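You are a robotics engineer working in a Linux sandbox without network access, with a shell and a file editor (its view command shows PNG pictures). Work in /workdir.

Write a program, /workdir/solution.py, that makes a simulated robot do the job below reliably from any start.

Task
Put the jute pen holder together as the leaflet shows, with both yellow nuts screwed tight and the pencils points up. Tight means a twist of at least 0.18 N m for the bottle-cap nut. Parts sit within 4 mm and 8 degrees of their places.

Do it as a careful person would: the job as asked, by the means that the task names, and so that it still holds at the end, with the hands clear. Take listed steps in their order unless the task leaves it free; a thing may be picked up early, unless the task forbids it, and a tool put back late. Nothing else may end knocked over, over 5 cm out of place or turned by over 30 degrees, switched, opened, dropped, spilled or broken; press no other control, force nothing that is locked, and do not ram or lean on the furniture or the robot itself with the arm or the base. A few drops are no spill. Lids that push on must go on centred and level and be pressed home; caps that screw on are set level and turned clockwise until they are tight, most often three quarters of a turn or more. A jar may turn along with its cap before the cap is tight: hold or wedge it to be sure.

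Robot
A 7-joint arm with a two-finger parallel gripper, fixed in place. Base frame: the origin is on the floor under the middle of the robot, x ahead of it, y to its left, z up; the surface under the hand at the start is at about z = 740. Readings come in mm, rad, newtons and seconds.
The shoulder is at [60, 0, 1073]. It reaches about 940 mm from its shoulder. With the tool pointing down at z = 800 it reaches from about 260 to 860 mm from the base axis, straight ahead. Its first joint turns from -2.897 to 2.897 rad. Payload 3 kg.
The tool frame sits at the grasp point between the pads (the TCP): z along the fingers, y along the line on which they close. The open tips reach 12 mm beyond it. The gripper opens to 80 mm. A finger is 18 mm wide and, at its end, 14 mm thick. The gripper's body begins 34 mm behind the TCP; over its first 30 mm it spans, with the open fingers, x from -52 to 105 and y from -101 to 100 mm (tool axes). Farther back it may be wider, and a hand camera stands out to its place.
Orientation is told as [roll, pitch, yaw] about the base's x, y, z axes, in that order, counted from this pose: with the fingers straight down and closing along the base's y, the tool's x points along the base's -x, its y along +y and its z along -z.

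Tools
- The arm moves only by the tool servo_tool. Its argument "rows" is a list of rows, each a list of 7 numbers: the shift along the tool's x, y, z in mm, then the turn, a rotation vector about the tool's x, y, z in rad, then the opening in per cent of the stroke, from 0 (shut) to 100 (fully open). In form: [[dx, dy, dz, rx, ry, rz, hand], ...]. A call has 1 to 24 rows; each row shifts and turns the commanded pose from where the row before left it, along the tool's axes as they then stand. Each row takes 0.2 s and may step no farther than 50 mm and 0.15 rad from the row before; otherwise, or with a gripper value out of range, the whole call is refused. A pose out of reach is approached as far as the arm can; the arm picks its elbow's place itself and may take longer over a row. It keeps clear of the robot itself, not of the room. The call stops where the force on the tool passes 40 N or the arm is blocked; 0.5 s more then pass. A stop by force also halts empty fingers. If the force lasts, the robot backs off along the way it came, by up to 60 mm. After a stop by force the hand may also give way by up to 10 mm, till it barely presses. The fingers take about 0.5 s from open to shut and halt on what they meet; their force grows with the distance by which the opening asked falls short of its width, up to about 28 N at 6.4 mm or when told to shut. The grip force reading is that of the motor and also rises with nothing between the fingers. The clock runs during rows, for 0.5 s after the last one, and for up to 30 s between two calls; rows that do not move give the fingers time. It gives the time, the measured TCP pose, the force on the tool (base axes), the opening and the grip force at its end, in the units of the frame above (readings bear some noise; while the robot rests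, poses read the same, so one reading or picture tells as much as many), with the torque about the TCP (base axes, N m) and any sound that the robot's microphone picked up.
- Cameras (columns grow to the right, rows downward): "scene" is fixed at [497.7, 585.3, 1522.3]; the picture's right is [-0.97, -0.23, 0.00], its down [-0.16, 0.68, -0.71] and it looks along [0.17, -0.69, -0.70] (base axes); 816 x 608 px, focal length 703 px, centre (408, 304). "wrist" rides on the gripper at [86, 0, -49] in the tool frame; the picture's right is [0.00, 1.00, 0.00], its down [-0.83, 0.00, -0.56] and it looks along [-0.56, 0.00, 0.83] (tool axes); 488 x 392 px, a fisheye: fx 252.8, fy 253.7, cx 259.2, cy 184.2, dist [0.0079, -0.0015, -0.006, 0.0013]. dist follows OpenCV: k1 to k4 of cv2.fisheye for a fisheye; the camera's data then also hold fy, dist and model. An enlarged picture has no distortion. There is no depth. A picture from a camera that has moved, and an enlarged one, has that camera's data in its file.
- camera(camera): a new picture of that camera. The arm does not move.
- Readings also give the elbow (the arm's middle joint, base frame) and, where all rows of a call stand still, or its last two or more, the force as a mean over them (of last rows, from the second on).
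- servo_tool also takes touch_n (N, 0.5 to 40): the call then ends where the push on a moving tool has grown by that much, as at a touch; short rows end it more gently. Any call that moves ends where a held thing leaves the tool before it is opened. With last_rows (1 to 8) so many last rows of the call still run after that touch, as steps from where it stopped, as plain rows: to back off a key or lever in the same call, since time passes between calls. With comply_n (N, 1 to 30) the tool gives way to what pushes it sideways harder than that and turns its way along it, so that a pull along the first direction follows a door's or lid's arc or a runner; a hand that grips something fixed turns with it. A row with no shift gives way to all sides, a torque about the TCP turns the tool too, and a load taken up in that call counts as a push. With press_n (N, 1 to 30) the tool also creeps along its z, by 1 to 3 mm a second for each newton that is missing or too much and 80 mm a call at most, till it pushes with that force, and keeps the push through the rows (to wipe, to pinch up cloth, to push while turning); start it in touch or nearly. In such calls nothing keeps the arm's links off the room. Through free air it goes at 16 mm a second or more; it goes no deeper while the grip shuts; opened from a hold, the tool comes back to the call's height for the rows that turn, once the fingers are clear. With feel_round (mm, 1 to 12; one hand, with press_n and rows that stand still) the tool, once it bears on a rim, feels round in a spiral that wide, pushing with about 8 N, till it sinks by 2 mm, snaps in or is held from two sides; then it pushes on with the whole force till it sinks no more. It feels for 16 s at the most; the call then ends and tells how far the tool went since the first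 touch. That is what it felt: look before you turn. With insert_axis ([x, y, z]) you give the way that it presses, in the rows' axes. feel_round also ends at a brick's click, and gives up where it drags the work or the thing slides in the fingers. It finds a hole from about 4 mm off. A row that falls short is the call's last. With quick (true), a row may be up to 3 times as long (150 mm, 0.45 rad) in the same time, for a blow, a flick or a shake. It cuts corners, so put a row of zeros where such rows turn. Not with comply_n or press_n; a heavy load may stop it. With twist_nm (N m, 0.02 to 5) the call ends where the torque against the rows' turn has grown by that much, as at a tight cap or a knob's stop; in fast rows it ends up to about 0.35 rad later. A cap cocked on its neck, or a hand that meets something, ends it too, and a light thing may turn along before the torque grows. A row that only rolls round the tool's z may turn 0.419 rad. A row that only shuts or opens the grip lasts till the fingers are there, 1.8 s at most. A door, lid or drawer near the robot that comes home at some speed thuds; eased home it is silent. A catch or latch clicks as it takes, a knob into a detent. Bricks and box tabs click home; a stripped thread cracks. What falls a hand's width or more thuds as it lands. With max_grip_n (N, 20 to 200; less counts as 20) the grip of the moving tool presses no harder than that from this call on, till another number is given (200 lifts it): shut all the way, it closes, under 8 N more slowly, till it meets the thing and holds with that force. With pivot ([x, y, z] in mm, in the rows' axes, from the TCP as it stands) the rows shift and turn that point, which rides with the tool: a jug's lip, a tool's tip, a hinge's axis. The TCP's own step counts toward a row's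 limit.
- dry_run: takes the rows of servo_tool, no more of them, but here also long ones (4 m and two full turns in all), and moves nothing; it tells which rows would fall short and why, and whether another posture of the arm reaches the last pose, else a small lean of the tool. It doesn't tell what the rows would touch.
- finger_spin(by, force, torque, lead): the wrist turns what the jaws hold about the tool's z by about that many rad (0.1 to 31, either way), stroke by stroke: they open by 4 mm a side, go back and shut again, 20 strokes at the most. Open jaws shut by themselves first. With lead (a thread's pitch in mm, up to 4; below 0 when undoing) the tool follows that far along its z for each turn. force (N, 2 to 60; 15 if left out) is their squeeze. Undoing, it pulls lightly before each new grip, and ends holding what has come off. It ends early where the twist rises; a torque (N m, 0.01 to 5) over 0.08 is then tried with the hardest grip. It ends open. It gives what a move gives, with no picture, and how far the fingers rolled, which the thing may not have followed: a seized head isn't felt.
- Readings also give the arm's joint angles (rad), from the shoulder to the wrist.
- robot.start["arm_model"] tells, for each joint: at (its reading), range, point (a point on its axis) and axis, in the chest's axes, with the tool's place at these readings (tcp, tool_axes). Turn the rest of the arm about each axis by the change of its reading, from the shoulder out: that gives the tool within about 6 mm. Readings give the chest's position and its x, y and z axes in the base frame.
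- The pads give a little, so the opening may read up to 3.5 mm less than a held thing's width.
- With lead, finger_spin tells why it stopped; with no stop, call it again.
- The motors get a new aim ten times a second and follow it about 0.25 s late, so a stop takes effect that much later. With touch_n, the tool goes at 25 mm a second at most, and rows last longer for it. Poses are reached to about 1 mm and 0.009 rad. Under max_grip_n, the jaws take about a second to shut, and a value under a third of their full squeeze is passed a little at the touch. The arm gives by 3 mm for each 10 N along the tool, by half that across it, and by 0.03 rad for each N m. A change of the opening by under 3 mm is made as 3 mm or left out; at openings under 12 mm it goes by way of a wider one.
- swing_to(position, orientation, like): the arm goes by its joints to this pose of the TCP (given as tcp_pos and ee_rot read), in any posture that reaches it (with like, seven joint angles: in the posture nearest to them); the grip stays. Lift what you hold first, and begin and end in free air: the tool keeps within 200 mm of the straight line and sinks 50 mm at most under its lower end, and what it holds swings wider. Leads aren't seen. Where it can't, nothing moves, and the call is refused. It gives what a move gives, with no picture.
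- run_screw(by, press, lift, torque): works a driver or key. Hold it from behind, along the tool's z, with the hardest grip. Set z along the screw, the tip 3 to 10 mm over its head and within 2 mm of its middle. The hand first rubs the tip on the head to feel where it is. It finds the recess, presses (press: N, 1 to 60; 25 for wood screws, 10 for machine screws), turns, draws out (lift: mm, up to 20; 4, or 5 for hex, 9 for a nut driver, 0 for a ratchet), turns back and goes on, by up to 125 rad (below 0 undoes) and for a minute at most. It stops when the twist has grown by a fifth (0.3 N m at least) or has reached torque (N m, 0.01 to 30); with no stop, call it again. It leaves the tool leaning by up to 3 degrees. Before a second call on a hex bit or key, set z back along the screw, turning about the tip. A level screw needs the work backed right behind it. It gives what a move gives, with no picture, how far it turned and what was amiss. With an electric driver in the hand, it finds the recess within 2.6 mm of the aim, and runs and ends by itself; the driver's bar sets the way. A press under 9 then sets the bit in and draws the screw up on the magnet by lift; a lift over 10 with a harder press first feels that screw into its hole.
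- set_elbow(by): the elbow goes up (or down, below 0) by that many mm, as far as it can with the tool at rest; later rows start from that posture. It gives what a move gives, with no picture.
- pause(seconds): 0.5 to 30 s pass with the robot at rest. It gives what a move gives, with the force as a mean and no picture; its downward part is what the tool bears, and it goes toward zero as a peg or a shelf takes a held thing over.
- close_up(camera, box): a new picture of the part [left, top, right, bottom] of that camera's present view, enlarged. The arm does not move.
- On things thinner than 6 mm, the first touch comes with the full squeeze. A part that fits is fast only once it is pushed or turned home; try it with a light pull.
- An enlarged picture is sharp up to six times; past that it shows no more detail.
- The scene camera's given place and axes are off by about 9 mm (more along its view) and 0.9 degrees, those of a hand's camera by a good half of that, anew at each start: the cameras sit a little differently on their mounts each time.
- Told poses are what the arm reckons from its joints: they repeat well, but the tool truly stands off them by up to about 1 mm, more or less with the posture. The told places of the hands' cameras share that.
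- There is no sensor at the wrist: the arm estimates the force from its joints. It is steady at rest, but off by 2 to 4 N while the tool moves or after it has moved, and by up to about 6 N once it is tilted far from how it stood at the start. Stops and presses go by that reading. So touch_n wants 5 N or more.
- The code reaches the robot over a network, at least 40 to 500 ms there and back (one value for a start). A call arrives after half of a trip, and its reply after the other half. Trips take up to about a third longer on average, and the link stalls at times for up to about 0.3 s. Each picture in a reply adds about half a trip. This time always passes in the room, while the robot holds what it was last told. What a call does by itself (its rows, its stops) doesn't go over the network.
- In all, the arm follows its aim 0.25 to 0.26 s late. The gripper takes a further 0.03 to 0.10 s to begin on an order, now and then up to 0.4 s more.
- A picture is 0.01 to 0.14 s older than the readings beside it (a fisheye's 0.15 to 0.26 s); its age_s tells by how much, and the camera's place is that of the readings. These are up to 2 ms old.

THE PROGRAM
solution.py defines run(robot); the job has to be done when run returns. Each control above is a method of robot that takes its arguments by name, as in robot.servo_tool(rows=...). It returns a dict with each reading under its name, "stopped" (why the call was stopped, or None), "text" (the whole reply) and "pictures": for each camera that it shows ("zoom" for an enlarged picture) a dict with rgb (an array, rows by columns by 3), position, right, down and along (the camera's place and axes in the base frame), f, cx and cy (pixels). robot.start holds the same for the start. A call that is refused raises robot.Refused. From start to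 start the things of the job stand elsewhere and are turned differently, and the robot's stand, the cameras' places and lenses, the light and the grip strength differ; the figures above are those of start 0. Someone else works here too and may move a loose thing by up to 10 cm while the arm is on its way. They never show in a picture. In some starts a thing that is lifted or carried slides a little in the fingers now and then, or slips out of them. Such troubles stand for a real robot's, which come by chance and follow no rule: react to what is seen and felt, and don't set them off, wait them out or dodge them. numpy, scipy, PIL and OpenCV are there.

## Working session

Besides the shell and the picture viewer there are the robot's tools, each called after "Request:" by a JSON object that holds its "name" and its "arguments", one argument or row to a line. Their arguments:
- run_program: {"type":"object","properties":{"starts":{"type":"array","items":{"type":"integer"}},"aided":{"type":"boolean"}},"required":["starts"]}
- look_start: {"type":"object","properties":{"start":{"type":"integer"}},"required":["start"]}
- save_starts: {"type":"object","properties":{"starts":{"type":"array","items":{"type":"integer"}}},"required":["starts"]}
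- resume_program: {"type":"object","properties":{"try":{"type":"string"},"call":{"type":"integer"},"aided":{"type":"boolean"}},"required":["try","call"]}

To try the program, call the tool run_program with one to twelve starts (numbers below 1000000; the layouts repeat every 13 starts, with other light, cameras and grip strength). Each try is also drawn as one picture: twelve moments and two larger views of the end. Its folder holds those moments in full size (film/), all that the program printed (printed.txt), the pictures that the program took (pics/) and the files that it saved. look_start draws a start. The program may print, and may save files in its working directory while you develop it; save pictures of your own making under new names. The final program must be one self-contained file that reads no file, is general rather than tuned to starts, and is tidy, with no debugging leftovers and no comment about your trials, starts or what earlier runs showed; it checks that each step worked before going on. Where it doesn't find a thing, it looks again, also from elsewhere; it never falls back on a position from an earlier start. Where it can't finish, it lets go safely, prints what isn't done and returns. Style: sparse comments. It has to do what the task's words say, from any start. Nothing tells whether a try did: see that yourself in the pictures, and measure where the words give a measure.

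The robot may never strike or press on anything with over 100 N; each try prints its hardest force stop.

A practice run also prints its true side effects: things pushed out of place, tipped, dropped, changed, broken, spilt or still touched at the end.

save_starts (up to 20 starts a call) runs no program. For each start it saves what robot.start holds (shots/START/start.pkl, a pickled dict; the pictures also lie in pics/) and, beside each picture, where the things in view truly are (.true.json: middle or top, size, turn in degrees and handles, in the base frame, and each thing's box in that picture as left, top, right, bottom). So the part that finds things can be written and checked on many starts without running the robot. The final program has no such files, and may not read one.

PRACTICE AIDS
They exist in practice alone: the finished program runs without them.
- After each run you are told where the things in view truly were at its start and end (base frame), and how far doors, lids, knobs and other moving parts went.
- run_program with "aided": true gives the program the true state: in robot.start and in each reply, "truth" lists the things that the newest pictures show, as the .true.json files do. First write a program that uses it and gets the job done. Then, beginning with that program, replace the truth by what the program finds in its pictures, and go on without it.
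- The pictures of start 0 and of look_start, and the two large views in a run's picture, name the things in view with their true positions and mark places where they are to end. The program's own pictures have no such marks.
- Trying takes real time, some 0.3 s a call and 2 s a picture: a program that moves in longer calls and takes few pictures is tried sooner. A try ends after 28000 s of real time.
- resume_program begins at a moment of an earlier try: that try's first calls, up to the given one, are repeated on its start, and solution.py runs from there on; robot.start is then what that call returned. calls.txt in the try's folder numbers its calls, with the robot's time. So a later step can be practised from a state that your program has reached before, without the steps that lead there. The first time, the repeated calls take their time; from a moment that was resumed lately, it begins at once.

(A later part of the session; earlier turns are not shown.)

```bash
cd /workdir && cat src/i_move.py src/j_scout.py
```

```text
# ---------------------------------------------------------------- getting about

class Mover:
    """Takes the hand, and what it holds, from place to place without touching anything."""

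    def __init__(self, arm, eyes, world):
        self.arm, self.kin, self.eyes, self.world = arm, arm.kin, eyes, world
        self.held = None

    def outline(self):
        """Points on the hand and its load, in the tool's frame."""
        points = [HAND_POINTS, *(solid.edges(EZ, 25)[0] for solid in fingers(self.arm.width))]
        return np.vstack(points + ([self.held.points()[::7]] if self.held else []))

    def check_grip(self):
        if self.held and not self.arm.holds():
            raise Setback(f"the {self.held.kind} slipped out")

    def feel(self, *args):
        done = self.arm.feel(*args)
        self.check_grip()
        return done

    def go(self, *poses, **options):
        done = self.arm.move(*poses, **options)
        self.check_grip()
        if not done or np.linalg.norm(self.arm.pose.p - poses[-1].p) > 6:
            self.world.mishaps.append(poses[-1])
            raise Setback("the way was blocked")

    def raised(self, pose, joints, level, points):
        """The pose lifted till its lowest point is at that level, and moved in or out if the reach asks for it."""
        high = pose.up(max(0, self.world.table + level - pose(points)[:, 2].min()))
        outward = (high.p - self.kin.shoulder) * (1, 1, 0)
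        for _ in range(40):
            if high.p[2] > pose.p[2] and self.kin.slack(high) < 3:
                high = high.moved(unit(outward) * 4 * np.sign(550 - np.linalg.norm(outward)))
        return high, self.kin.solve(high, joints)

    def inward(self, pose, joints):
        """The pose drawn towards the middle of the bench."""
        pose = pose.moved(unit(self.world.middle - pose.p) * (130, 130, 0))
        return pose, None if joints is None else self.kin.solve(pose, joints)

    def sweep(self, a, b):
        return [self.kin.forward(q) for q in np.linspace(a, b, int(np.abs(b - a).max() / 0.05) + 2)]

    def route(self, goal, joints, sky, points):
        """Poses and postures to swing through: the lowest safe way, or else the roomiest."""
        tops = [thing.points()[:, 2].max() - self.world.table for thing in self.world.loose]
        best, most = None, 0
        for detours in ((), (1,), (0,), (0, 1)):
            for level in range(int(max([50] + tops)) + 20, 340, 20):
                ends = [self.raised(self.arm.pose, self.arm.joints, level, points),
                        self.raised(goal, joints, level, points)]
                stops = [ends[0], *(self.inward(*ends[i]) for i in detours), ends[1]]
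                if all(q is not None for _, q in stops):
                    room = min(min(sky.room(pose(points)), self.world.arm_room(pose, arm) + 22)
                               for (_, a), (_, b) in zip(stops, stops[1:]) for pose, arm, _ in self.sweep(a, b))
                    if room > 12:
                        return stops
                    if room > most + 1:
                        best, most = stops, room
        if not best:
            raise Setback("no free way was found")
        return best

    def travel(self, goal, joints=None, opening=None):
        arm = self.arm
        joints = self.kin.posture(goal) if joints is None else self.kin.solve(goal, joints)
        if joints is None:
            raise Setback("a place is out of reach")
        sky, points, start = self.world.skyline(), self.outline(), arm.pose
        turn = rotvec(start.R.T @ goal.R)
        line = [Pose(start.p + (goal.p - start.p) * t, start.R @ rot(turn * t)) for t in np.linspace(0, 1, 12)]
        rooms = [sky.room(pose(points)) for pose in line]
        slight = np.linalg.norm((goal.p - start.p)[:2]) < 8 and np.linalg.norm(turn) < 0.05
        if np.abs(joints - arm.joints).max() > 0.5 or (min(rooms) < 12 and not slight):
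            (first, _), *stops = self.route(goal, joints, sky, points)
            if first.p[2] > start.p[2] + 2:
                self.go(first, step=30, rest=0)
            for pose, q in stops:
                if not arm.swing(pose, q):
                    self.go(*(p for p, _, _ in self.sweep(arm.joints, q)[2:-1:2]), pose)
                self.check_grip()
                if np.linalg.norm(arm.pose.p - pose.p) > 15:
                    self.world.mishaps.append(goal)
                    raise Setback("the way was blocked")
        arm.opening = arm.opening if self.held else opening or arm.opening
        self.go(goal, step=25)

    def vantage(self, points, distance, turn=0, tilt=-10, *without):
        """Goes where the camera sees the points well, as nearly as may be from the given side."""
        points = np.reshape(points, (-1, 3))
        centre, sky, outline = points.mean(0), self.world.skyline(), self.outline()
        options = []
        for t, lean, far in itertools.product((0, 35, -35, 70, -70, 115, -115, 160), (-20, 0, 18), (0, 60, 130)):
            axes = tool_axes(self.kin.azimuth(centre) + t * DEG, lean * DEG)
            pose = self.eyes.looking_at(centre, axes, distance + far)
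            if self.kin.slack(pose) > 10 and sky.room(pose(outline)) > 25:
                hidden = self.world.hidden(pose(EYE), points[::len(points) // 30 + 1], *without)
                cost = abs(wrap((t - turn) * DEG)) + abs(lean - tilt) / 40 + far / 80
                options.append((cost + 4 * hidden + 7 * self.world.ill_luck(pose), pose))
        for _, pose in sorted(options, key=lambda option: option[0]):
            joints = self.kin.posture(pose)
            if joints is not None and self.world.arm_room(*self.kin.forward(joints)[:2]) > 10:
                return self.travel(pose, joints)
        raise Setback("a place cannot be looked at")


# ---------------------------------------------------------------- finding things

LYING = rot(EY * 90 * DEG)
KIT = {"yoke": 1, "base": 1, "tall can": 1, "short can": 1, "orange divider": 1, "blue divider": 1,
       "red pencil": 1, "yellow pencil": 1, "blue pencil": 1, "red bangle": 2, "green bangle": 2, "nut": 2, "reel": 2}
# places to look down on, in the frame of the yoke on its cradle
OVERVIEWS = ((20, -300), (-220, -300), (-220, -40), (30, -60), (290, 0), (270, -280))


def rests(kind):
    """How a part may lie over the table's origin, with the turns to try: as laid out, then as fallen."""
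    half, full, one = np.arange(0, 180, 6) * DEG, np.arange(0, 360, 8) * DEG, [0.0]
    if kind.endswith("pencil"):
        return [(Pose((-PENCIL / 2, 0, z), LYING), np.arange(0, 180, 4) * DEG) for z in (18, 3.5)]
    if kind.endswith("divider"):
        return [(Pose(EZ * 4), half[::2]), (Pose((0, DIVIDER / 2, 2), rot(EX * 90 * DEG)), full)]
    if kind.endswith("can"):
        return [(Pose(), one), (Pose((-(TALL if kind == "tall can" else SHORT) / 2, 0, 25), LYING), full)]
    return {"yoke": [(Pose(EZ * 16), half), (Pose(), half)], "base": [(Pose(), full)],
            "reel": [(Pose(), one), (Pose((-REEL / 2, 0, 13.5), LYING), half[::2])],
            "nut": [(Pose(), one), (Pose((-NUT / 2, 0, 15), LYING), half[::2])]}.get(kind, [(Pose(), one)])


def middle(thing):
    points = np.vstack([solid.cloud for solid in thing.solids if solid.paint])
    return thing.pose((points.min(0) + points.max(0)) / 2)


def pointed(thing, view):
    """How much lighter than its surroundings the place of a pencil's cone is."""
    if not thing.kind.endswith("pencil"):
        return 0
    cone = thing.pose([(0, 0, z) for z in (118.5, 120.5, 122.5, 124.5)])
    side = unit(np.cross(thing.pose.R[:, 2], cone[0] - view.camera.p))
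    left, centre, right = (view.sample(view.project(cone + side * k)[None]).mean() + 10 for k in (-7, 0, 7))
    return np.clip(np.log(2 * centre / (left + right)), -0.15, 0.15)


def match(thing, views, frame, sigma, others, trials=None, reaches=(2.5, 1.2, 0.8), step=1.5):
    """The thing shifted and turned about a frame to fit the views, and how much of its outline fits."""
    relative = frame.inv() * thing.pose
    sights = [Sight(view, thing, lambda x, view=view: (view.camera, frame.nudged(x) * relative),
                    [view.hand, *others], step) for view in views]
    x, share = fit(sights, sigma, trials, reaches)
    return thing.at(frame.nudged(x) * relative), share


class Scout:
    """Finds the parts and keeps the world up to date."""

    def __init__(self, arm, eyes, mover, world):
        self.arm, self.eyes, self.mover, self.world = arm, eyes, mover, world
        self.frame = None
        self.sure = 0.58    # the share of an outline that has to fit
        self.searches = 0   # how often the missing part has been looked for

    def settle(self, thing, views, reach, *without, height=0.7, extra=()):
        """Fits a resting thing within reach (mm) of where it is thought to be."""
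        centre = middle(thing)
        turns = thing.pose.lean > 0.3 or thing.kind in ("base", "yoke") or thing.kind.endswith("divider")
        turn = reach / np.linalg.norm(thing.points() - centre, axis=1).max() * 0.7 if turns else 1e-4
        trials = grid(6, i0=(reach, reach / 8), i1=(reach, reach / 8), i5=(turn * turns, turn / 5))
        fine = views[0].dist is None
        return match(thing, views, Pose(centre), (reach, reach, height, 1e-3, 1e-3, turn),
                     [*self.world.around(centre, thing, *without), *extra], trials,
                     (2.5, 1.2, 0.8) if fine else (4, 3), 1.5 if fine and thing.kind != "base" else 3)

    def overview(self, spot):
        """A wide picture from well above the leaflet."""
        kin = self.arm.kin
        for tilt in (-20, -8, 4, 16):
            pose = self.eyes.looking_at(spot, tool_axes(kin.azimuth(spot), tilt * DEG), 400)
            pose = pose.up(max(0, self.world.table + 295 - pose.p[2]))
            if kin.slack(pose) > 15 and kin.posture(pose) is not None:
                self.mover.travel(pose, opening=80)
                return [self.eyes.wide()]
        return []

    def first_sight(self):
        """Roughly where the yoke is, from the first pictures or else from a look round."""
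        kin, table = self.arm.kin, self.world.table
        pictures = self.arm.robot.start["pictures"]
        scene = View(pictures["scene"])
        scene.clear = np.ones(scene.rgb.shape[:2], bool)
        views = [scene, self.eyes.wrist(pictures["wrist"])]
        heading = kin.azimuth(self.arm.pose.p)
        for turn in (0, 35, -35, 70, -70, 0):
            found = [Chart([view], table, kin.shoulder, 950).find(part("yoke", Pose(EZ * 16)), np.arange(18) * 10 * DEG, 1)[0]
                     for view in views]
            score, pose = max(found, key=lambda pair: pair[0], default=(0, None))
            if score > 0.25:
                return pose
            views = self.overview(flat(*kin.shoulder[:2], table, heading + turn * DEG)(EX * 480))
        raise Setback("the kit is not to be seen")

    def set_frame(self, yoke):
        frame = flat(*yoke.p[:2], self.world.table, yoke.yaw)
        self.frame = frame.turned(np.pi, frame.p) if frame.inv()(self.arm.kin.shoulder)[1] > 0 else frame
        self.world.middle = self.frame((0, -230, 0))

    def calibrate_on_fingers(self, views):
        eyes = self.eyes
        eyes.correction, _ = fit([self.finger_sight(view) for view in views], [5, 5, 5, 0.003, 0.003, 0.003],
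                                 grid(6, i0=(9, 0.75), i1=(9, 0.75), i2=(9, 1.5)), (1.5, 0.8))

    @staticmethod
    def finger_sight(view):
        return Sight(view, Thing("fingers", fingers(view.width, True), view.tool),
                     lambda x: (view.told.nudged(x[:6]), view.tool), step=1.0)

    def finger_views(self, opening):
        self.arm.grip(opening)
        return [self.eyes.zoom(self.arm.pose((0, side * (opening / 2 + 7), 2)), 17) for side in SIDES]

    def calibrate_on_base(self, finger_views):
        """The camera's mounting and the table's height, from the base as seen from all sides."""
        world, base, views = self.world, self.world.base, []
        for turn, tilt in ((0, -20), (0, 18), (70, 0), (-70, 0), (160, 0)):
            self.mover.vantage(base.pose([(u, 0, 25) for u in (-100, 0, 100)]), 245, turn, tilt, base)
            views += [self.eyes.zoom(base.pose((u, 0, 25)), 80) for u in (-65, 65)]
        sights = [Sight(view, base, lambda x, view=view: (view.told.nudged(x[:6]), base.pose.nudged(x[6:])),
                        [view.hand, *world.around(base.pose.p, base)], 3) for view in views]
        sigma = [5, 5, 5, 0.012, 0.012, 0.012, 10, 10, 10, 1e-3, 1e-3, 0.05]
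        x, _ = fit(sights, sigma, None, (8, 5, 2.5), np.r_[self.eyes.correction, np.zeros(6)])
        x, share = fit(sights + [self.finger_sight(view) for view in finger_views], sigma, None, (1.5, 1, 0.8), x)
        if share < 0.5:
            raise Setback("the base does not look the same from all sides")
        self.eyes.correction = x[:6]
        world.table += x[8]

    def chart(self, views, centre, reach, *without):
        chart = Chart(views, self.world.table, centre, reach)
        for thing in self.world.things(*without):
            if thing.solids[0].paint:
                chart.explain(thing)
        return chart

    def candidates(self, chart, kind, ways, near, count):
        """Where things of a kind may be, with their merits, the likeliest first."""
        found = []
        spent = [middle(thing) for thing in self.world.things() if thing.kind == kind]
        for rest, yaws in ways:
            for score, pose in chart.find(part(kind, rest), yaws, count):
                if score > 0.15:
                    thing, share = self.settle(part(kind, pose), chart.views, 12, height=0.01)
                    centre = middle(thing)
                    if kind == "base" or all(np.linalg.norm((centre - p)[:2]) > 20 for p in spent):
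                        astray = min(np.linalg.norm(centre - near), 300) + 2 * max(
                            np.linalg.norm(centre - self.world.middle) - 400, 0)
                        found.append((0.7 * score + 1.4 * share - astray / 1500, thing))
        return sorted(found, key=lambda pair: -pair[0])

    def take_stock(self, views, kinds):
        """Fills the world with the likeliest things of these kinds."""
        world = self.world
        world.base, world.loose, world.fixed = None, [], []
        chart = self.chart(views, self.frame((0, -120, 0)), 560)
        for kind in kinds:
            for _ in range(KIT[kind]):
                found = self.candidates(chart, kind, rests(kind)[:1], world.middle, 7 if kind == "reel" else 3)
                if found and found[0][0] > 0.3:
                    thing = found[0][1]
                    chart.explain(thing)
                    if kind == "base":
                        world.base = thing
                    else:
                        world.loose.append(thing)
                    if kind == "yoke":
                        self.set_frame(thing.pose)
                        world.fixed = [part("cradle", self.frame), self.find_leaflet(views)]
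                        chart.explain(world.fixed[-1])
        if not world.base or not world.fixed:
            raise Setback("the base or the yoke is not to be seen")
        self.map_table(chart)

    def find_leaflet(self, views):
        guess = self.frame * Pose((0, 100, 0))
        return match(part("leaflet", guess), views, guess, (80, 80, 0.01, 1e-3, 1e-3, 0.3), [],
                     grid(6, i0=(72, 6), i1=(45, 3), i5=(0.24, 0.015)), (8, 4, 3), 5)[0]

    def map_table(self, chart):
        """The wall at the table's far side, the bare wood, and whatever else lies there."""
        world, frame = self.world, self.frame
        wood, seen = chart.layer("wood", 0)
        places = np.stack([chart.x, chart.y, np.full(wood.shape, world.table)], -1)
        u, v, _ = np.moveaxis(frame.inv()(places), -1, 0)
        side = -np.sign(frame.inv()(self.arm.kin.shoulder)[0])

        def edge(outward, band):
            for reach in range(300, 560, 4):
                strip = band & (np.abs(outward - reach - 12) < 12) & (seen > 0.5)
                if strip.sum() > 50 and wood[strip].mean() < 0.15:
                    return reach
            return 560

        far, front = edge(side * u, np.abs(v + 170) < 170), edge(-v, np.abs(u) < 250)
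        world.walls = [Thing("wall", [box((side * (far + 20), side * (far + 60)), (-600, 500), (0, 600))], frame)]
        top = (side * u < far - 10) & (-v < front - 10) & (v < 220) & (seen > 0.5)
        odd = ndimage.binary_opening(top & ((wood < 0.25) | (chart.layer("beech", 24)[0] > 0.4)), iterations=2)
        odd = places[odd][::3]
        world.clutter = odd[np.min([thing.distance(odd) for thing in world.things()], 0) > 16, :2]
        world.bare = places[ndimage.binary_erosion(top, iterations=20) & (wood > 0.5)][::17, :2]

    def examine_racks(self):
        """A closer look at the pencils and the dividers, which also tells where their racks are."""
        world = self.world
        for name, rack, turn in (("pencil", "pencil rack", 0), ("divider", "divider rack", -35)):
            things = [thing for thing in world.loose if thing.kind.endswith(name)]
            if things:
                points = np.vstack([thing.points()[::40] for thing in things])
                self.mover.vantage(points, 230, turn, 0, *things)
                view = self.eyes.zoom(points, 25)
                for thing in things:
                    thing.pose = self.recognise(thing, view, 12)[0].pose
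                centre = np.mean([thing.pose(EZ * 64.5 * (name == "pencil")) for thing in things], 0)
                world.fixed.append(part(rack, flat(*centre[:2], world.table, self.frame.yaw)))

    def recognise(self, thing, view, reach):
        """Fits a loose thing in a close-up; a long one may lie either way round."""
        poses = [thing.pose]
        if thing.pose.lean > 0.3:
            poses = [thing.pose.turned(turn, middle(thing)).moved(thing.pose.R[:, 2] * shift)
                     for turn in TWOFOLD for shift in (0, -14, 14)]
        seen, share = max((self.settle(thing.at(pose), [view], reach, thing) for pose in poses),
                          key=lambda pair: pair[1] + pointed(pair[0], view))
        for angle in ROUND[::6] if share < 0.75 else ():
            guess = seen.at(thing.pose.moved(rot(EZ * angle) @ EX * 2 * reach))
            other, better = self.settle(guess, [view], reach, thing)
            if better > share + 0.1:
                seen, share = other, better
        return seen, share

    def confirm(self, guesses):
        """Goes to look at a place closely; takes the guess that fits best into the world, if one fits."""
        world, points = self.world, guesses[0].points()[::20]
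        world.loose.append(guesses[0])
        try:
            self.mover.vantage(points, 190, 70 * (self.searches - 1), 0, guesses[0])
        except Setback:
            return False
        finally:
            world.loose.pop()
        view = self.eyes.zoom(points, 28)
        seen, share = max((self.recognise(guess, view, 14) for guess in guesses), key=lambda pair: pair[1])
        if share > self.sure:
            world.loose.append(seen)
            places = np.column_stack([world.clutter, np.full(len(world.clutter), world.table)])
            world.clutter = world.clutter[seen.distance(places) > 16]
        return share > self.sure

    def search(self, kind, near):
        """Looks for a missing part from more and more places."""
        near = np.r_[near[:2], self.world.table]
        spots = sorted((self.frame((u, v, 0)) for u, v in OVERVIEWS), key=lambda spot: np.linalg.norm(spot - near))
        self.searches += 1
        views, tried = [], []
        for spot in (near, *spots):
            views += self.overview(spot)
            if not views:
                continue
            ranked = self.candidates(self.chart(views[-3:], spot, 330), kind, rests(kind), near, 5)
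            found = [thing for merit, thing in ranked if merit > 0.5 / self.searches]
            for _ in range(3):
                found = [thing for thing in found if all(np.linalg.norm(middle(thing) - p) > 20 for p in tried)]
                if found:
                    tried.append(middle(found[0]))
                    if self.confirm([thing for thing in found if np.linalg.norm(middle(thing) - tried[-1]) < 45]):
                        self.searches = 0
                        return
        raise Setback(f"the {kind} is not to be found")

    def find_base(self):
        world = self.world
        views = self.overview(world.base.pose.p)
        chart = self.chart(views, world.base.pose.p, 280, world.base, *world.fitted)
        found = views and self.candidates(chart, "base", rests("base"), world.base.pose.p, 2)
        if not found:
            raise Setback("the base is not to be found")
        world.move_base(found[0][1].pose)
        points = world.base.points()[::100]
        self.mover.vantage(points, 245, 0, 0, world.base, *world.fitted)
        self.locate_base(self.eyes.zoom(points, 20), 14)

    def locate_base(self, view, reach, *extra):
        """Refines the base's place; tells whether it was seen."""
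        seen, share = self.settle(self.world.base, [view], reach, extra=extra)
        if share > 0.35:
            self.world.move_base(flat(*seen.pose.p[:2], self.world.table, seen.pose.yaw))
        return share > 0.35

    def survey(self):
        world, eyes = self.world, self.eyes
        self.set_frame(self.first_sight())
        views = [view for u, v in OVERVIEWS for view in self.overview(self.frame((u, v, 0)))]
        gains = white_balance(views)
        eyes.gains = eyes.gains * gains
        for view in views:
            view.rgb *= gains
        finger_views = self.finger_views(80) + self.finger_views(30)
        self.calibrate_on_fingers(finger_views)
        self.take_stock([eyes.correct(view) for view in views], list(KIT)[:4])
        self.calibrate_on_base(finger_views)
        self.take_stock([eyes.correct(view) for view in views], KIT)
        self.examine_racks()
```

```bash
cd /workdir && cat src/k_job.py
```

```text
# ---------------------------------------------------------------- the leaflet's steps

class Step:
    """A part, its seat on the base, and the heights at which it must pass something on its way down."""

    def __init__(self, kind, seat, gates=(), play=1.3, host=None, drop=0, screw=False):
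        self.kind, self.seat, self.gates = kind, seat, gates
        self.play, self.host, self.drop, self.screw = play, host, drop, screw
        self.turned = 0.0

    def __str__(self):
        return ("tighten the " if self.screw else "fit the ") + self.kind


def leaflet():
    tall, short = SLAB + TALL, SLAB + SHORT
    yoke, cross = SLAB + REEL, short + EARS - DIVIDER
    cans = {"tall can": (-CAN_X, tall), "short can": (CAN_X, short)}
    steps = [Step(kind, flat(cans[kind][0], ROW, SLAB), [(COLLAR_TOP, "base")]) for kind in ("short can", "tall can")]
    steps += [Step("reel", flat(s * STUD_X, ROW, SLAB), [(STUD_TOP, "base")], 1.0) for s in SIDES]
    steps += [Step("yoke", flat(0, ROW, yoke), [(tall, "tall can"), (short, "short can"), (STUD_TOP, "base")], 1.1)]
    for s in SIDES[::-1]:
        steps += [Step("nut", flat(s * STUD_X, ROW, yoke + YOKE + THREAD), [(STUD_TOP, "base")], 1.1),
                  Step("nut", flat(s * STUD_X, ROW, yoke + YOKE), screw=True)]
    for paint, host, layer in (("red", "tall can", 0), ("green", "short can", 0),
                               ("green", "tall can", 1), ("red", "short can", 1)):
        (u, top), height = cans[host], yoke + YOKE + layer * BANGLE
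        steps.append(Step(paint + " bangle", flat(u, ROW, height), [(top, host)], 1.3, host, top - height - 14))
    steps.append(Step("orange divider", flat(CAN_X, ROW, cross), [(short, "short can")], 1.3, "short can", 10))
    steps.append(Step("blue divider", flat(CAN_X, ROW, cross, np.pi / 2),
                      [(cross + DIVIDER, "orange divider"), (cross + DIVIDER / 2, "orange divider")],
                      0.8, "short can", 10))
    return steps + [Step(paint + " pencil", flat(i * HOLE_X, HOLE_Y, SLAB + 2), [(BLOCK_TOP, "base")], 1.0)
                    for i, paint in ((-1, "red"), (0, "yellow"), (1, "blue"))]


THREAD, PITCH = 3.0, 1.0
TIGHT, JAMMED = 0.27, 1.3
SQUEEZE = 14
# sideways tries at a gate, in units of the play: towards the camera and across
NUDGES = ((0, 0), (1, 0), (-1, 0), (2, 0), (-2, 0), (0, 1), (0, -1), (3, 0), (-3, 0))


class Job:
    def __init__(self, robot):
        self.arm = Arm(robot)
        self.eyes = Eyes(self.arm)
        self.world = World(740.0)
        self.mover = Mover(self.arm, self.eyes, self.world)
        self.scout = Scout(self.arm, self.eyes, self.mover, self.world)
        self.left = leaflet()
        self.surveyed = False
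        self.grasp = None   # how the held part was taken
        self.chances = 0    # tries left with this grip
        self.astray = None  # a part whose place is in doubt

    def fitted(self, kind):
        return next((thing for thing in self.world.things(*self.world.loose) if thing.kind == kind), None)

    def target(self, thing, step):
        return Target(self.arm.kin, self.world, thing, self.world.base.pose * step.seat,
                      self.fitted(step.host), step.drop)

    def stopovers(self, thing):
        """Where a part can be left to get a better grip on it: upright if possible, else lying."""
        world, kind = self.world, thing.kind
        spot = Pose(world.base.pose.inv()(world.free_spot(thing.pose.p, self.arm.kin.shoulder, thing)))
        quarters = [flat(0, 0, 0, k * np.pi / 2) for k in range(4)]
        if kind == "yoke":
            return [Step(kind, world.base.pose.inv() * self.scout.frame.up(16))]
        if kind.endswith("pencil"):
            return [Step(kind, spot * turn * rests(kind)[1][0], drop=drop) for drop in (6, 10) for turn in quarters]
        upright = [Step(kind, spot * flat(0, 0, 0, k * np.pi / 4), drop=drop)
                   for drop in (0, 5, 10) for k in range(4 if kind.endswith("divider") else 1)]
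        return upright + [Step(kind, spot * turn * lying, drop=4) for lying, _ in rests(kind)[1:2] for turn in quarters]

    # ------------------------------------------------------------ taking

    def plan_aside(self, thing):
        plans = (plan_move(thing, self.target(thing, stopover)) for stopover in self.stopovers(thing))
        return next((plan for plan in plans if plan), None)

    def blockers(self, thing):
        """The loose parts that keep the hand from a part, the likeliest first."""
        world = self.world
        loose, world.loose = world.loose, [thing]
        plan = self.plan_aside(thing)
        world.loose = loose
        room = {other: clearance(HAND + fingers(plan[1].opening), plan[1].pose, other.points())
                for other in loose if plan and other is not thing}
        return sorted((other for other in room if room[other] < 5), key=room.get)

    def choose(self, things, step):
        """A part with a grasp and a stance to take it in, and whether it can go straight to its seat."""
        awkward = []
        for thing in sorted(things, key=lambda t: np.linalg.norm(t.pose.p - self.arm.kin.shoulder)):
            plan = plan_move(thing, self.target(thing, step))
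            if plan and (sum(p.cost for p in plan) < 11 or thing.parked or step.kind.endswith(("yoke", "pencil"))):
                return thing, *plan, True
            awkward += [(thing, *plan, True)] if plan else []
        plan = self.plan_aside(thing)
        if plan:
            return thing, *plan, False
        if awkward:
            return awkward[0]
        for other in self.blockers(thing):
            plan = self.plan_aside(other)
            if plan:
                return other, *plan, False
        raise Setback(f"the {step.kind} cannot be gripped where it is")

    def hover(self, thing, stance, sure):
        """Goes over a part and looks at it. Gives the pose to grip it in, or None if it is not there."""
        tips = stance.pose([(x, y * stance.opening / 2, 12) for x in (-9, 9) for y in SIDES])[:, 2].min()
        rise = way_out(stance.pose) * (thing.points()[:, 2].max() + 32 - tips)
        self.mover.travel(stance.pose.moved(rise), stance.joints, stance.opening)
        seen, share = self.scout.recognise(thing, self.eyes.zoom(thing.points()[::20], 22), 10)
        if share < sure:
            return None
        before, thing.pose = thing.pose, seen.pose
        return thing.pose * before.inv() * stance.pose

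    def descend(self, pose):
        arm, out = self.arm, way_out(pose)
        self.mover.go(pose.moved(out * ((arm.pose.p - pose.p) @ out - 18)), step=9, rest=1)
        arm.feel(pose, 4, 8, 2)
        if np.linalg.norm(arm.pose.p - pose.p) > 3.5:
            self.world.mishaps.append(pose)
            raise Setback("the hand met something on its way down")

    def close_on(self, width, **limit):
        arm, opening = self.arm, self.arm.opening
        arm.grip(width - SQUEEZE, **limit)
        if not arm.holds() or arm.width > width + 4:
            arm.grip(opening)
            raise Setback("the grip missed")

    def withdraw(self, height):
        start = self.arm.pose
        self.mover.go(start.moved(way_out(start) * 20), step=7, rest=0, free=False)
        self.mover.go(start.moved(way_out(start) * height), step=15)

    def sideways(self, thing, tool):
        """The shift that brings a gripped part out from under whatever overhangs it."""
        own = thing.points()
        hard = self.world.obstacles(thing.pose.p, thing)[0]
        top = own[:, 2].max()
        above, beside = cKDTree(hard[hard[:, 2] > top + 1, :2]), hard[hard[:, 2] < top + 2]
        if top > self.world.table + 16 or above.query(own[:, :2])[0].min() > 3:
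            return np.zeros(3)
        ways = [rot(EZ * angle) @ EX for angle in ROUND]
        for distance in range(3, 100, 3):
            ways = [way for way in ways if thing.distance(beside - way * distance).min() > 1.5
                    and clearance(HAND + fingers(self.arm.width), tool.moved(way * distance), hard) > 1.5]
            for way in ways:
                if above.query((own + way * distance)[:, :2])[0].min() > 5:
                    return way * distance
        return np.zeros(3)

    def take(self, thing, grasp, pose):
        arm, height = self.arm, (self.arm.pose.p - pose.p) @ way_out(pose)
        self.descend(pose)
        off = pose.inv()(arm.pose.p) * (1, 0, 1)
        self.close_on(grasp.width)
        shift = self.sideways(thing, pose)
        self.world.loose.remove(thing)
        self.grasp, self.mover.held = grasp, thing.at(Pose(-off) * grasp.pose.inv())
        if shift.any():
            self.mover.go(arm.pose.up(1), pose.moved(shift + EZ), step=5)
        self.withdraw(height)

    def fetch(self, step):
        things = [thing for thing in self.world.loose if thing.kind == step.kind]
        if not things:
            return self.scout.search(step.kind, self.scout.frame((0, -150, 0)))
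        thing, grasp, stance, direct = self.choose(things, step)
        pose = self.hover(thing, stance, self.scout.sure)
        if pose is None:
            self.world.loose.remove(thing)
            self.astray = thing
        elif np.linalg.norm(pose.p - stance.pose.p) < 4 and angle_between(pose, stance.pose) < 0.06:
            self.chances = 3 if direct else 0
            self.take(thing, grasp, pose)

    # ------------------------------------------------------------ fitting

    def in_hand(self):
        return self.mover.held.at(self.arm.pose * self.mover.held.pose)

    def look_in_hand(self, view, others):
        """Measures how the part sits between the fingers; it may have slid."""
        held, across, up = self.mover.held, view.tool.R[:, 1], way_out(view.tool)
        thing = held.at(view.tool * held.pose)
        pads = Pose(view.tool(EZ * PAD), np.column_stack([np.cross(across, up), across, up]))
        if held.kind.endswith("can"):
            thing.solids = [solid.squashed(min(1, (view.width + 0.3) / 50)) for solid in held.solids]
        if held.kind == "yoke":
            seen, share = match(thing, [view], pads, (2, 0.4, 2, 0.015, 0.05, 0.015), others,
                                grid(6, i0=(9, 1), i2=(9, 1), i4=(0.18, 0.02)), step=1.0)
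        else:
            # One camera tells little of depth, so a part is taken to have sunk straight down unless more shows.
            seen, share = match(thing, [view], pads, (0.05, 0.4, 3, 0.01, 0.002, 0.01), others,
                                grid(6, i2=(12, 0.5)), (1.5, 1.0, 0.8), 1.0)
        for turn in (0, 0.35, -0.35, 0.7, -0.7):
            if share < (0.45 if turn else 0.85):
                guess = thing.at(pads * Pose(R=rot(EY * turn)) * pads.inv() * thing.pose)
                other, better = match(guess, [view], pads, (5, 0.6, 5, 0.03, 0.1, 0.03), others,
                                      grid(6, i0=(14, 1.4), i2=(14, 1.4), i4=(0.18, 0.02)), step=1.0)
                if better > share + 0.12:
                    seen, share = other, better
        if share < 0.2:
            raise Setback(f"the {held.kind} does not sit in the hand as it should")
        held.pose = view.tool.inv() * seen.pose

    def look_at_load(self, focus, margin):
        """A close-up of the held part and of these points."""
        points = self.in_hand().points()
        points = points[points[:, 2] < max(self.arm.pose.p[2] + 12, points[:, 2].min() + 10)][::20]
        view = self.eyes.zoom(np.vstack([points, focus]), margin)
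        self.look_in_hand(view, self.world.around(np.reshape(focus, (-1, 3)).mean(0)))
        return view

    def sight(self, step, gate):
        """Looks at the part and at what it has to pass; gives the latter's offset from its place."""
        world, (height, name) = self.world, gate
        mate, focus = self.fitted(name), world.base.pose((*step.seat.p[:2], height))
        view = self.look_at_load(focus, 22)
        turn = 0.03 if name.endswith("divider") else 0.002
        seen, share = match(mate, [view], Pose(focus), (1.0, 1.0, 0.6, turn / 2, turn / 2, turn),
                            [self.in_hand(), *world.around(focus, mate)],
                            grid(6, i0=(3.5, 0.5), i1=(3.5, 0.5)), (1.5, 1.0, 0.8), 1.0)
        return ((seen.pose * mate.pose.inv())(focus) - focus) * (1, 1, 0) * (share > 0.25)

    def tool_at(self, step, stance, height, offset=(0, 0, 0)):
        """The tool's pose that holds the part over its seat with its foot at that height above the table."""
        seat = (self.world.base.pose * step.seat).up(height - step.seat.p[2]).moved(offset)
        return seat * Pose(R=rot(EZ * stance.spin)) * self.mover.held.pose.inv()

    def foot(self):
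        return self.in_hand().pose.p[2] - self.world.table

    def check_hold(self, step, stance):
        """The stance was chosen for a certain hold; it may leave no room once the part has slid."""
        moved = self.mover.held.pose * self.grasp.pose
        shift, turn = np.linalg.norm(moved.p), np.linalg.norm(rotvec(moved.R))
        now = Stance(self.tool_at(step, stance, step.seat.p[2] + stance.lift + 2), stance.spin, 0)
        if turn > 0.16 or ((shift > 3 or turn > 0.04) and not self.target(self.in_hand(), step).admits(now, self.grasp.width)):
            raise Setback(f"the {self.mover.held.kind} has slid in the fingers")

    def pass_gate(self, step, stance, gate, depth):
        """Brings the part through a gate; gives the offset at which it went."""
        mover, height = self.mover, gate[0]
        toward = unit((self.arm.pose(EYE) - self.in_hand().pose.p) * (1, 1, 0))
        for along, across in NUDGES:
            offset = self.sight(step, gate) + step.play * (along * toward + across * np.cross(EZ, toward))
            self.check_hold(step, stance)
            for gap in (6, 3):
                if self.foot() > height + gap + 1 or gap == 3:
                    mover.go(self.tool_at(step, stance, height + gap, offset), step=6)
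            before = mover.held.pose
            mover.feel(self.tool_at(step, stance, depth, offset), 1.5, 6)
            if self.foot() < height - 3.2:
                self.look_at_load(self.in_hand().pose.p, 15)
                if self.foot() < height - 3.2 and angle_between(before, mover.held.pose) < 0.035:
                    return offset
            mover.go(self.arm.pose.up(max(2, height + 9 - self.foot())), step=5)
        raise Setback(f"the {step.kind} does not pass the {gate[1]}")

    def lower(self, step, stance):
        """Brings the part from above into its seat, or as near to it as the hand can follow."""
        mover, offset, end = self.mover, np.zeros(3), step.seat.p[2] + stance.lift
        for gate in step.gates:
            if self.foot() > gate[0] + 20:
                mover.go(self.tool_at(step, stance, gate[0] + (15 if gate is step.gates[0] else 8), offset), step=6)
            offset = self.pass_gate(step, stance, gate, max(gate[0] - 7, end + 1))
        if not step.gates:
            mover.go(self.tool_at(step, stance, end + 6), step=6)
        for _ in range(4):
            if self.foot() > end + 9:
                mover.feel(self.arm.pose.up(end + 4 - self.foot()), 4, 8, 0)
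            mover.feel(self.arm.pose.up(end - (stance.lift == 0) - self.foot()), 1.5, 6)
            if self.foot() < end + (3.5 if step.gates else 6):
                return
        if self.chances > 1 or not step.gates:
            raise Setback(f"the {step.kind} sticks on its way down")

    def place(self, step, stance):
        """Takes the held part to a seat and lets it go there."""
        arm, mover, world = self.arm, self.mover, self.world
        entry = step.gates[0][0] if step.gates else step.seat.p[2] + stance.lift
        mover.travel(self.tool_at(step, stance, entry + 42), stance.joints)
        view = self.look_at_load(world.base.points()[::200] if step.gates else self.in_hand().pose.p, 10)
        if step.gates and not self.scout.locate_base(view, 8, self.in_hand()):
            self.scout.find_base()
            raise Setback("the base was not where it had been")
        self.check_hold(step, stance)
        self.lower(step, stance)
        top, mover.held = self.in_hand().points()[:, 2].max(), None
        thing = part(step.kind, world.base.pose * step.seat * Pose(R=rot(EZ * stance.spin)))
        arm.grip(max(stance.opening, 13))
        return thing, max(top + 35 - arm.pose.p[2], 45)

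    def deliver(self, step):
        """Takes the held part to its seat or, when this grip is spent, to a stopover."""
        thing = self.in_hand()
        self.grasp.pose, self.chances = self.mover.held.pose.inv(), self.chances - 1
        for leg in [step] * (self.chances >= 0) + self.stopovers(thing):
            stance = self.target(thing, leg).stance(self.grasp)
            if stance:
                thing, height = self.place(leg, stance)
                if leg is step:
                    self.astray = thing
                else:
                    thing.parked = True
                    self.world.loose.append(thing)
                return self.withdraw(height)
        self.chances = 1
        raise Setback(f"there is no way to put the {thing.kind} down")

    def inspect(self, thing):
        """Looks at a seat; gives the part as seen in or above it, or None."""
        centre = middle(thing)
        view = self.eyes.zoom(np.vstack([thing.points()[::20], centre + EZ * 20]), 15)
        others = self.world.around(centre, thing)
        seen, share = match(thing, [view], Pose(centre), (1.2, 1.2, 6, 0.04, 0.04, 0.04), others,
                            grid(6, i0=(2, 1), i1=(2, 1), i2=(8, 0.7)), step=1.0)
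        return seen if share > (0.45 if thing.solids[0].paint in CLOSE_TO_WOOD else 0.27) else None

    def trace(self, step):
        """Finds out what has become of a part that is out of the hand; tells whether it is in its seat."""
        thing, near = part(step.kind, self.world.base.pose * step.seat), middle(self.astray)
        if self.astray.kind == step.kind and np.linalg.norm((near - middle(thing))[:2]) < 50:
            for turn in (None, 0, 70):
                if turn is not None:
                    self.world.fitted.append(thing)
                    try:
                        self.mover.vantage(thing.points()[::20], 170, turn, 0, thing)
                    finally:
                        self.world.fitted.pop()
                seen = self.inspect(thing)
                if seen and np.linalg.norm(middle(seen) - middle(thing)) < 4 and angle_between(seen.pose, thing.pose) < 0.12:
                    self.world.fitted.append(thing)
                    self.astray = None
                    return True
            if seen:
                self.world.loose.append(seen)
                self.astray = None
                return False
        self.scout.search(self.astray.kind, near)
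        self.astray = None
        return False

    # ------------------------------------------------------------ screwing

    def stroke(self, home, stance, axis, testing):
        """Grips the nut, turns it and lets go. A testing stroke begins slowly and tells whether the nut is tight."""
        arm = self.arm

        def arc(end, step, press=0):
            start = angle_between(home, arm.aim)
            angles = np.linspace(start, end, int(abs(end - start) / step) + 2)[1:]
            return [home.turned(-angle, axis).up(-press) for angle in angles]

        if angle_between(home, arm.pose) > 0.05:
            self.mover.go(*arc(0, 0.145), turn=0.149, rest=1)
        if np.linalg.norm((arm.pose.p - home.p)[:2]) > 0.9:
            self.mover.go(home, rest=1)
        self.close_on(30, max_grip_n=30)
        tight = testing and not arm.move(*arc(0.3, 0.03), rest=0, free=False, twist_nm=TIGHT)
        # The hand springs back after a stop, so it always goes on clockwise, with the pads slipping if need be.
        self.mover.go(*arc(0.55 if tight else stance.stroke, 0.06 if tight else 0.145, press=1),
                      turn=0.149, rest=0, free=False, twist_nm=JAMMED)
        arm.grip(stance.opening, max_grip_n=200)
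        return tight

    def tighten(self, step):
        """Turns the last nut down its stud till it has stood up to the test twist twice running."""
        nut, seat = self.world.fitted[-1], self.world.base.pose * step.seat
        stance = plan_strokes(self.arm.kin, self.world, nut, seat)
        if not stance:
            raise Setback("there is no room to turn the nut")
        stance.pose = nut.pose * seat.inv() * stance.pose
        home = self.hover(nut, stance, 0.35)
        if home is None:
            self.scout.find_base()
            raise Setback("the nut is not to be seen on its stud")
        self.descend(home)
        full, passed = THREAD / PITCH * 2 * np.pi, 0
        while passed < 2:
            if step.turned > 2 * full:
                step.turned = 1.5 * full
                raise Setback("the nut does not come tight")
            passed = passed + 1 if self.stroke(home, stance, nut.pose.p, step.turned > 0.85 * full) else 0
            sunk = PITCH * np.clip(full - step.turned, 0, stance.stroke) / (2 * np.pi)
            step.turned, home, nut.pose = step.turned + stance.stroke, home.up(-sunk), nut.pose.up(-sunk)
        self.withdraw(50)
        nut.pose = seat
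        seen = self.inspect(nut)
        if not seen or seen.pose.p[2] > seat.p[2] + 2.2:
            raise Setback("the nut is not down on the yoke")
        return True

    # ------------------------------------------------------------ the whole job

    def do(self, step):
        """One attempt at a step; tells whether it is done."""
        if not self.surveyed:
            self.scout.survey()
            self.surveyed = True
        if step.screw:
            return self.tighten(step)
        if not self.mover.held and not self.astray:
            self.fetch(step)
        if self.mover.held:
            self.deliver(step)
        return bool(self.astray) and self.trace(step)

    def recover(self):
        """Gets the hand clear after a setback, and notes a part that it has lost."""
        arm, mover = self.arm, self.mover
        if mover.held and not arm.gripping:
            self.astray, mover.held = self.in_hand(), None
            arm.grip(self.grasp.width + 8)
        elif arm.gripping and not mover.held:
            arm.grip(arm.width + 8)
        points = arm.pose(mover.outline())
        rise = np.clip(25 - self.world.skyline().headroom(points), 0, 130)
        if rise > 1:
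            arm.move(arm.pose.moved(way_out(arm.pose) * rise), step=5, touch_n=12)

    def assemble(self):
        while self.left:
            for attempt in range(20):
                self.scout.sure = 0.58 - 0.008 * attempt
                try:
                    if self.do(self.left[0]):
                        break
                except (Setback, ValueError, self.arm.robot.Refused) as setback:
                    print(f"Trying to {self.left[0]}: {setback}.")
                    self.recover()
            else:
                return
            self.left.pop(0)
            self.world.mishaps.clear()

    def stand_back(self):
        """Puts down whatever is still in the hand, and lifts the hand clear."""
        arm = self.arm
        try:
            if self.mover.held:
                self.chances = 0
                self.deliver(self.left[0])
        except (Setback, ValueError, arm.robot.Refused):
            arm.move(arm.pose.up(self.world.table - arm.pose.p[2]), step=5, touch_n=6)
            arm.grip(self.grasp.width + 14)
        arm.move(arm.pose.up(60), step=5, touch_n=12)


def run(robot):
    job = Job(robot)
    job.assemble()
    job.stand_back()
    print("Not done: " + ", ".join(map(str, job.left)) + "." if job.left else "The pen holder is assembled.")
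```

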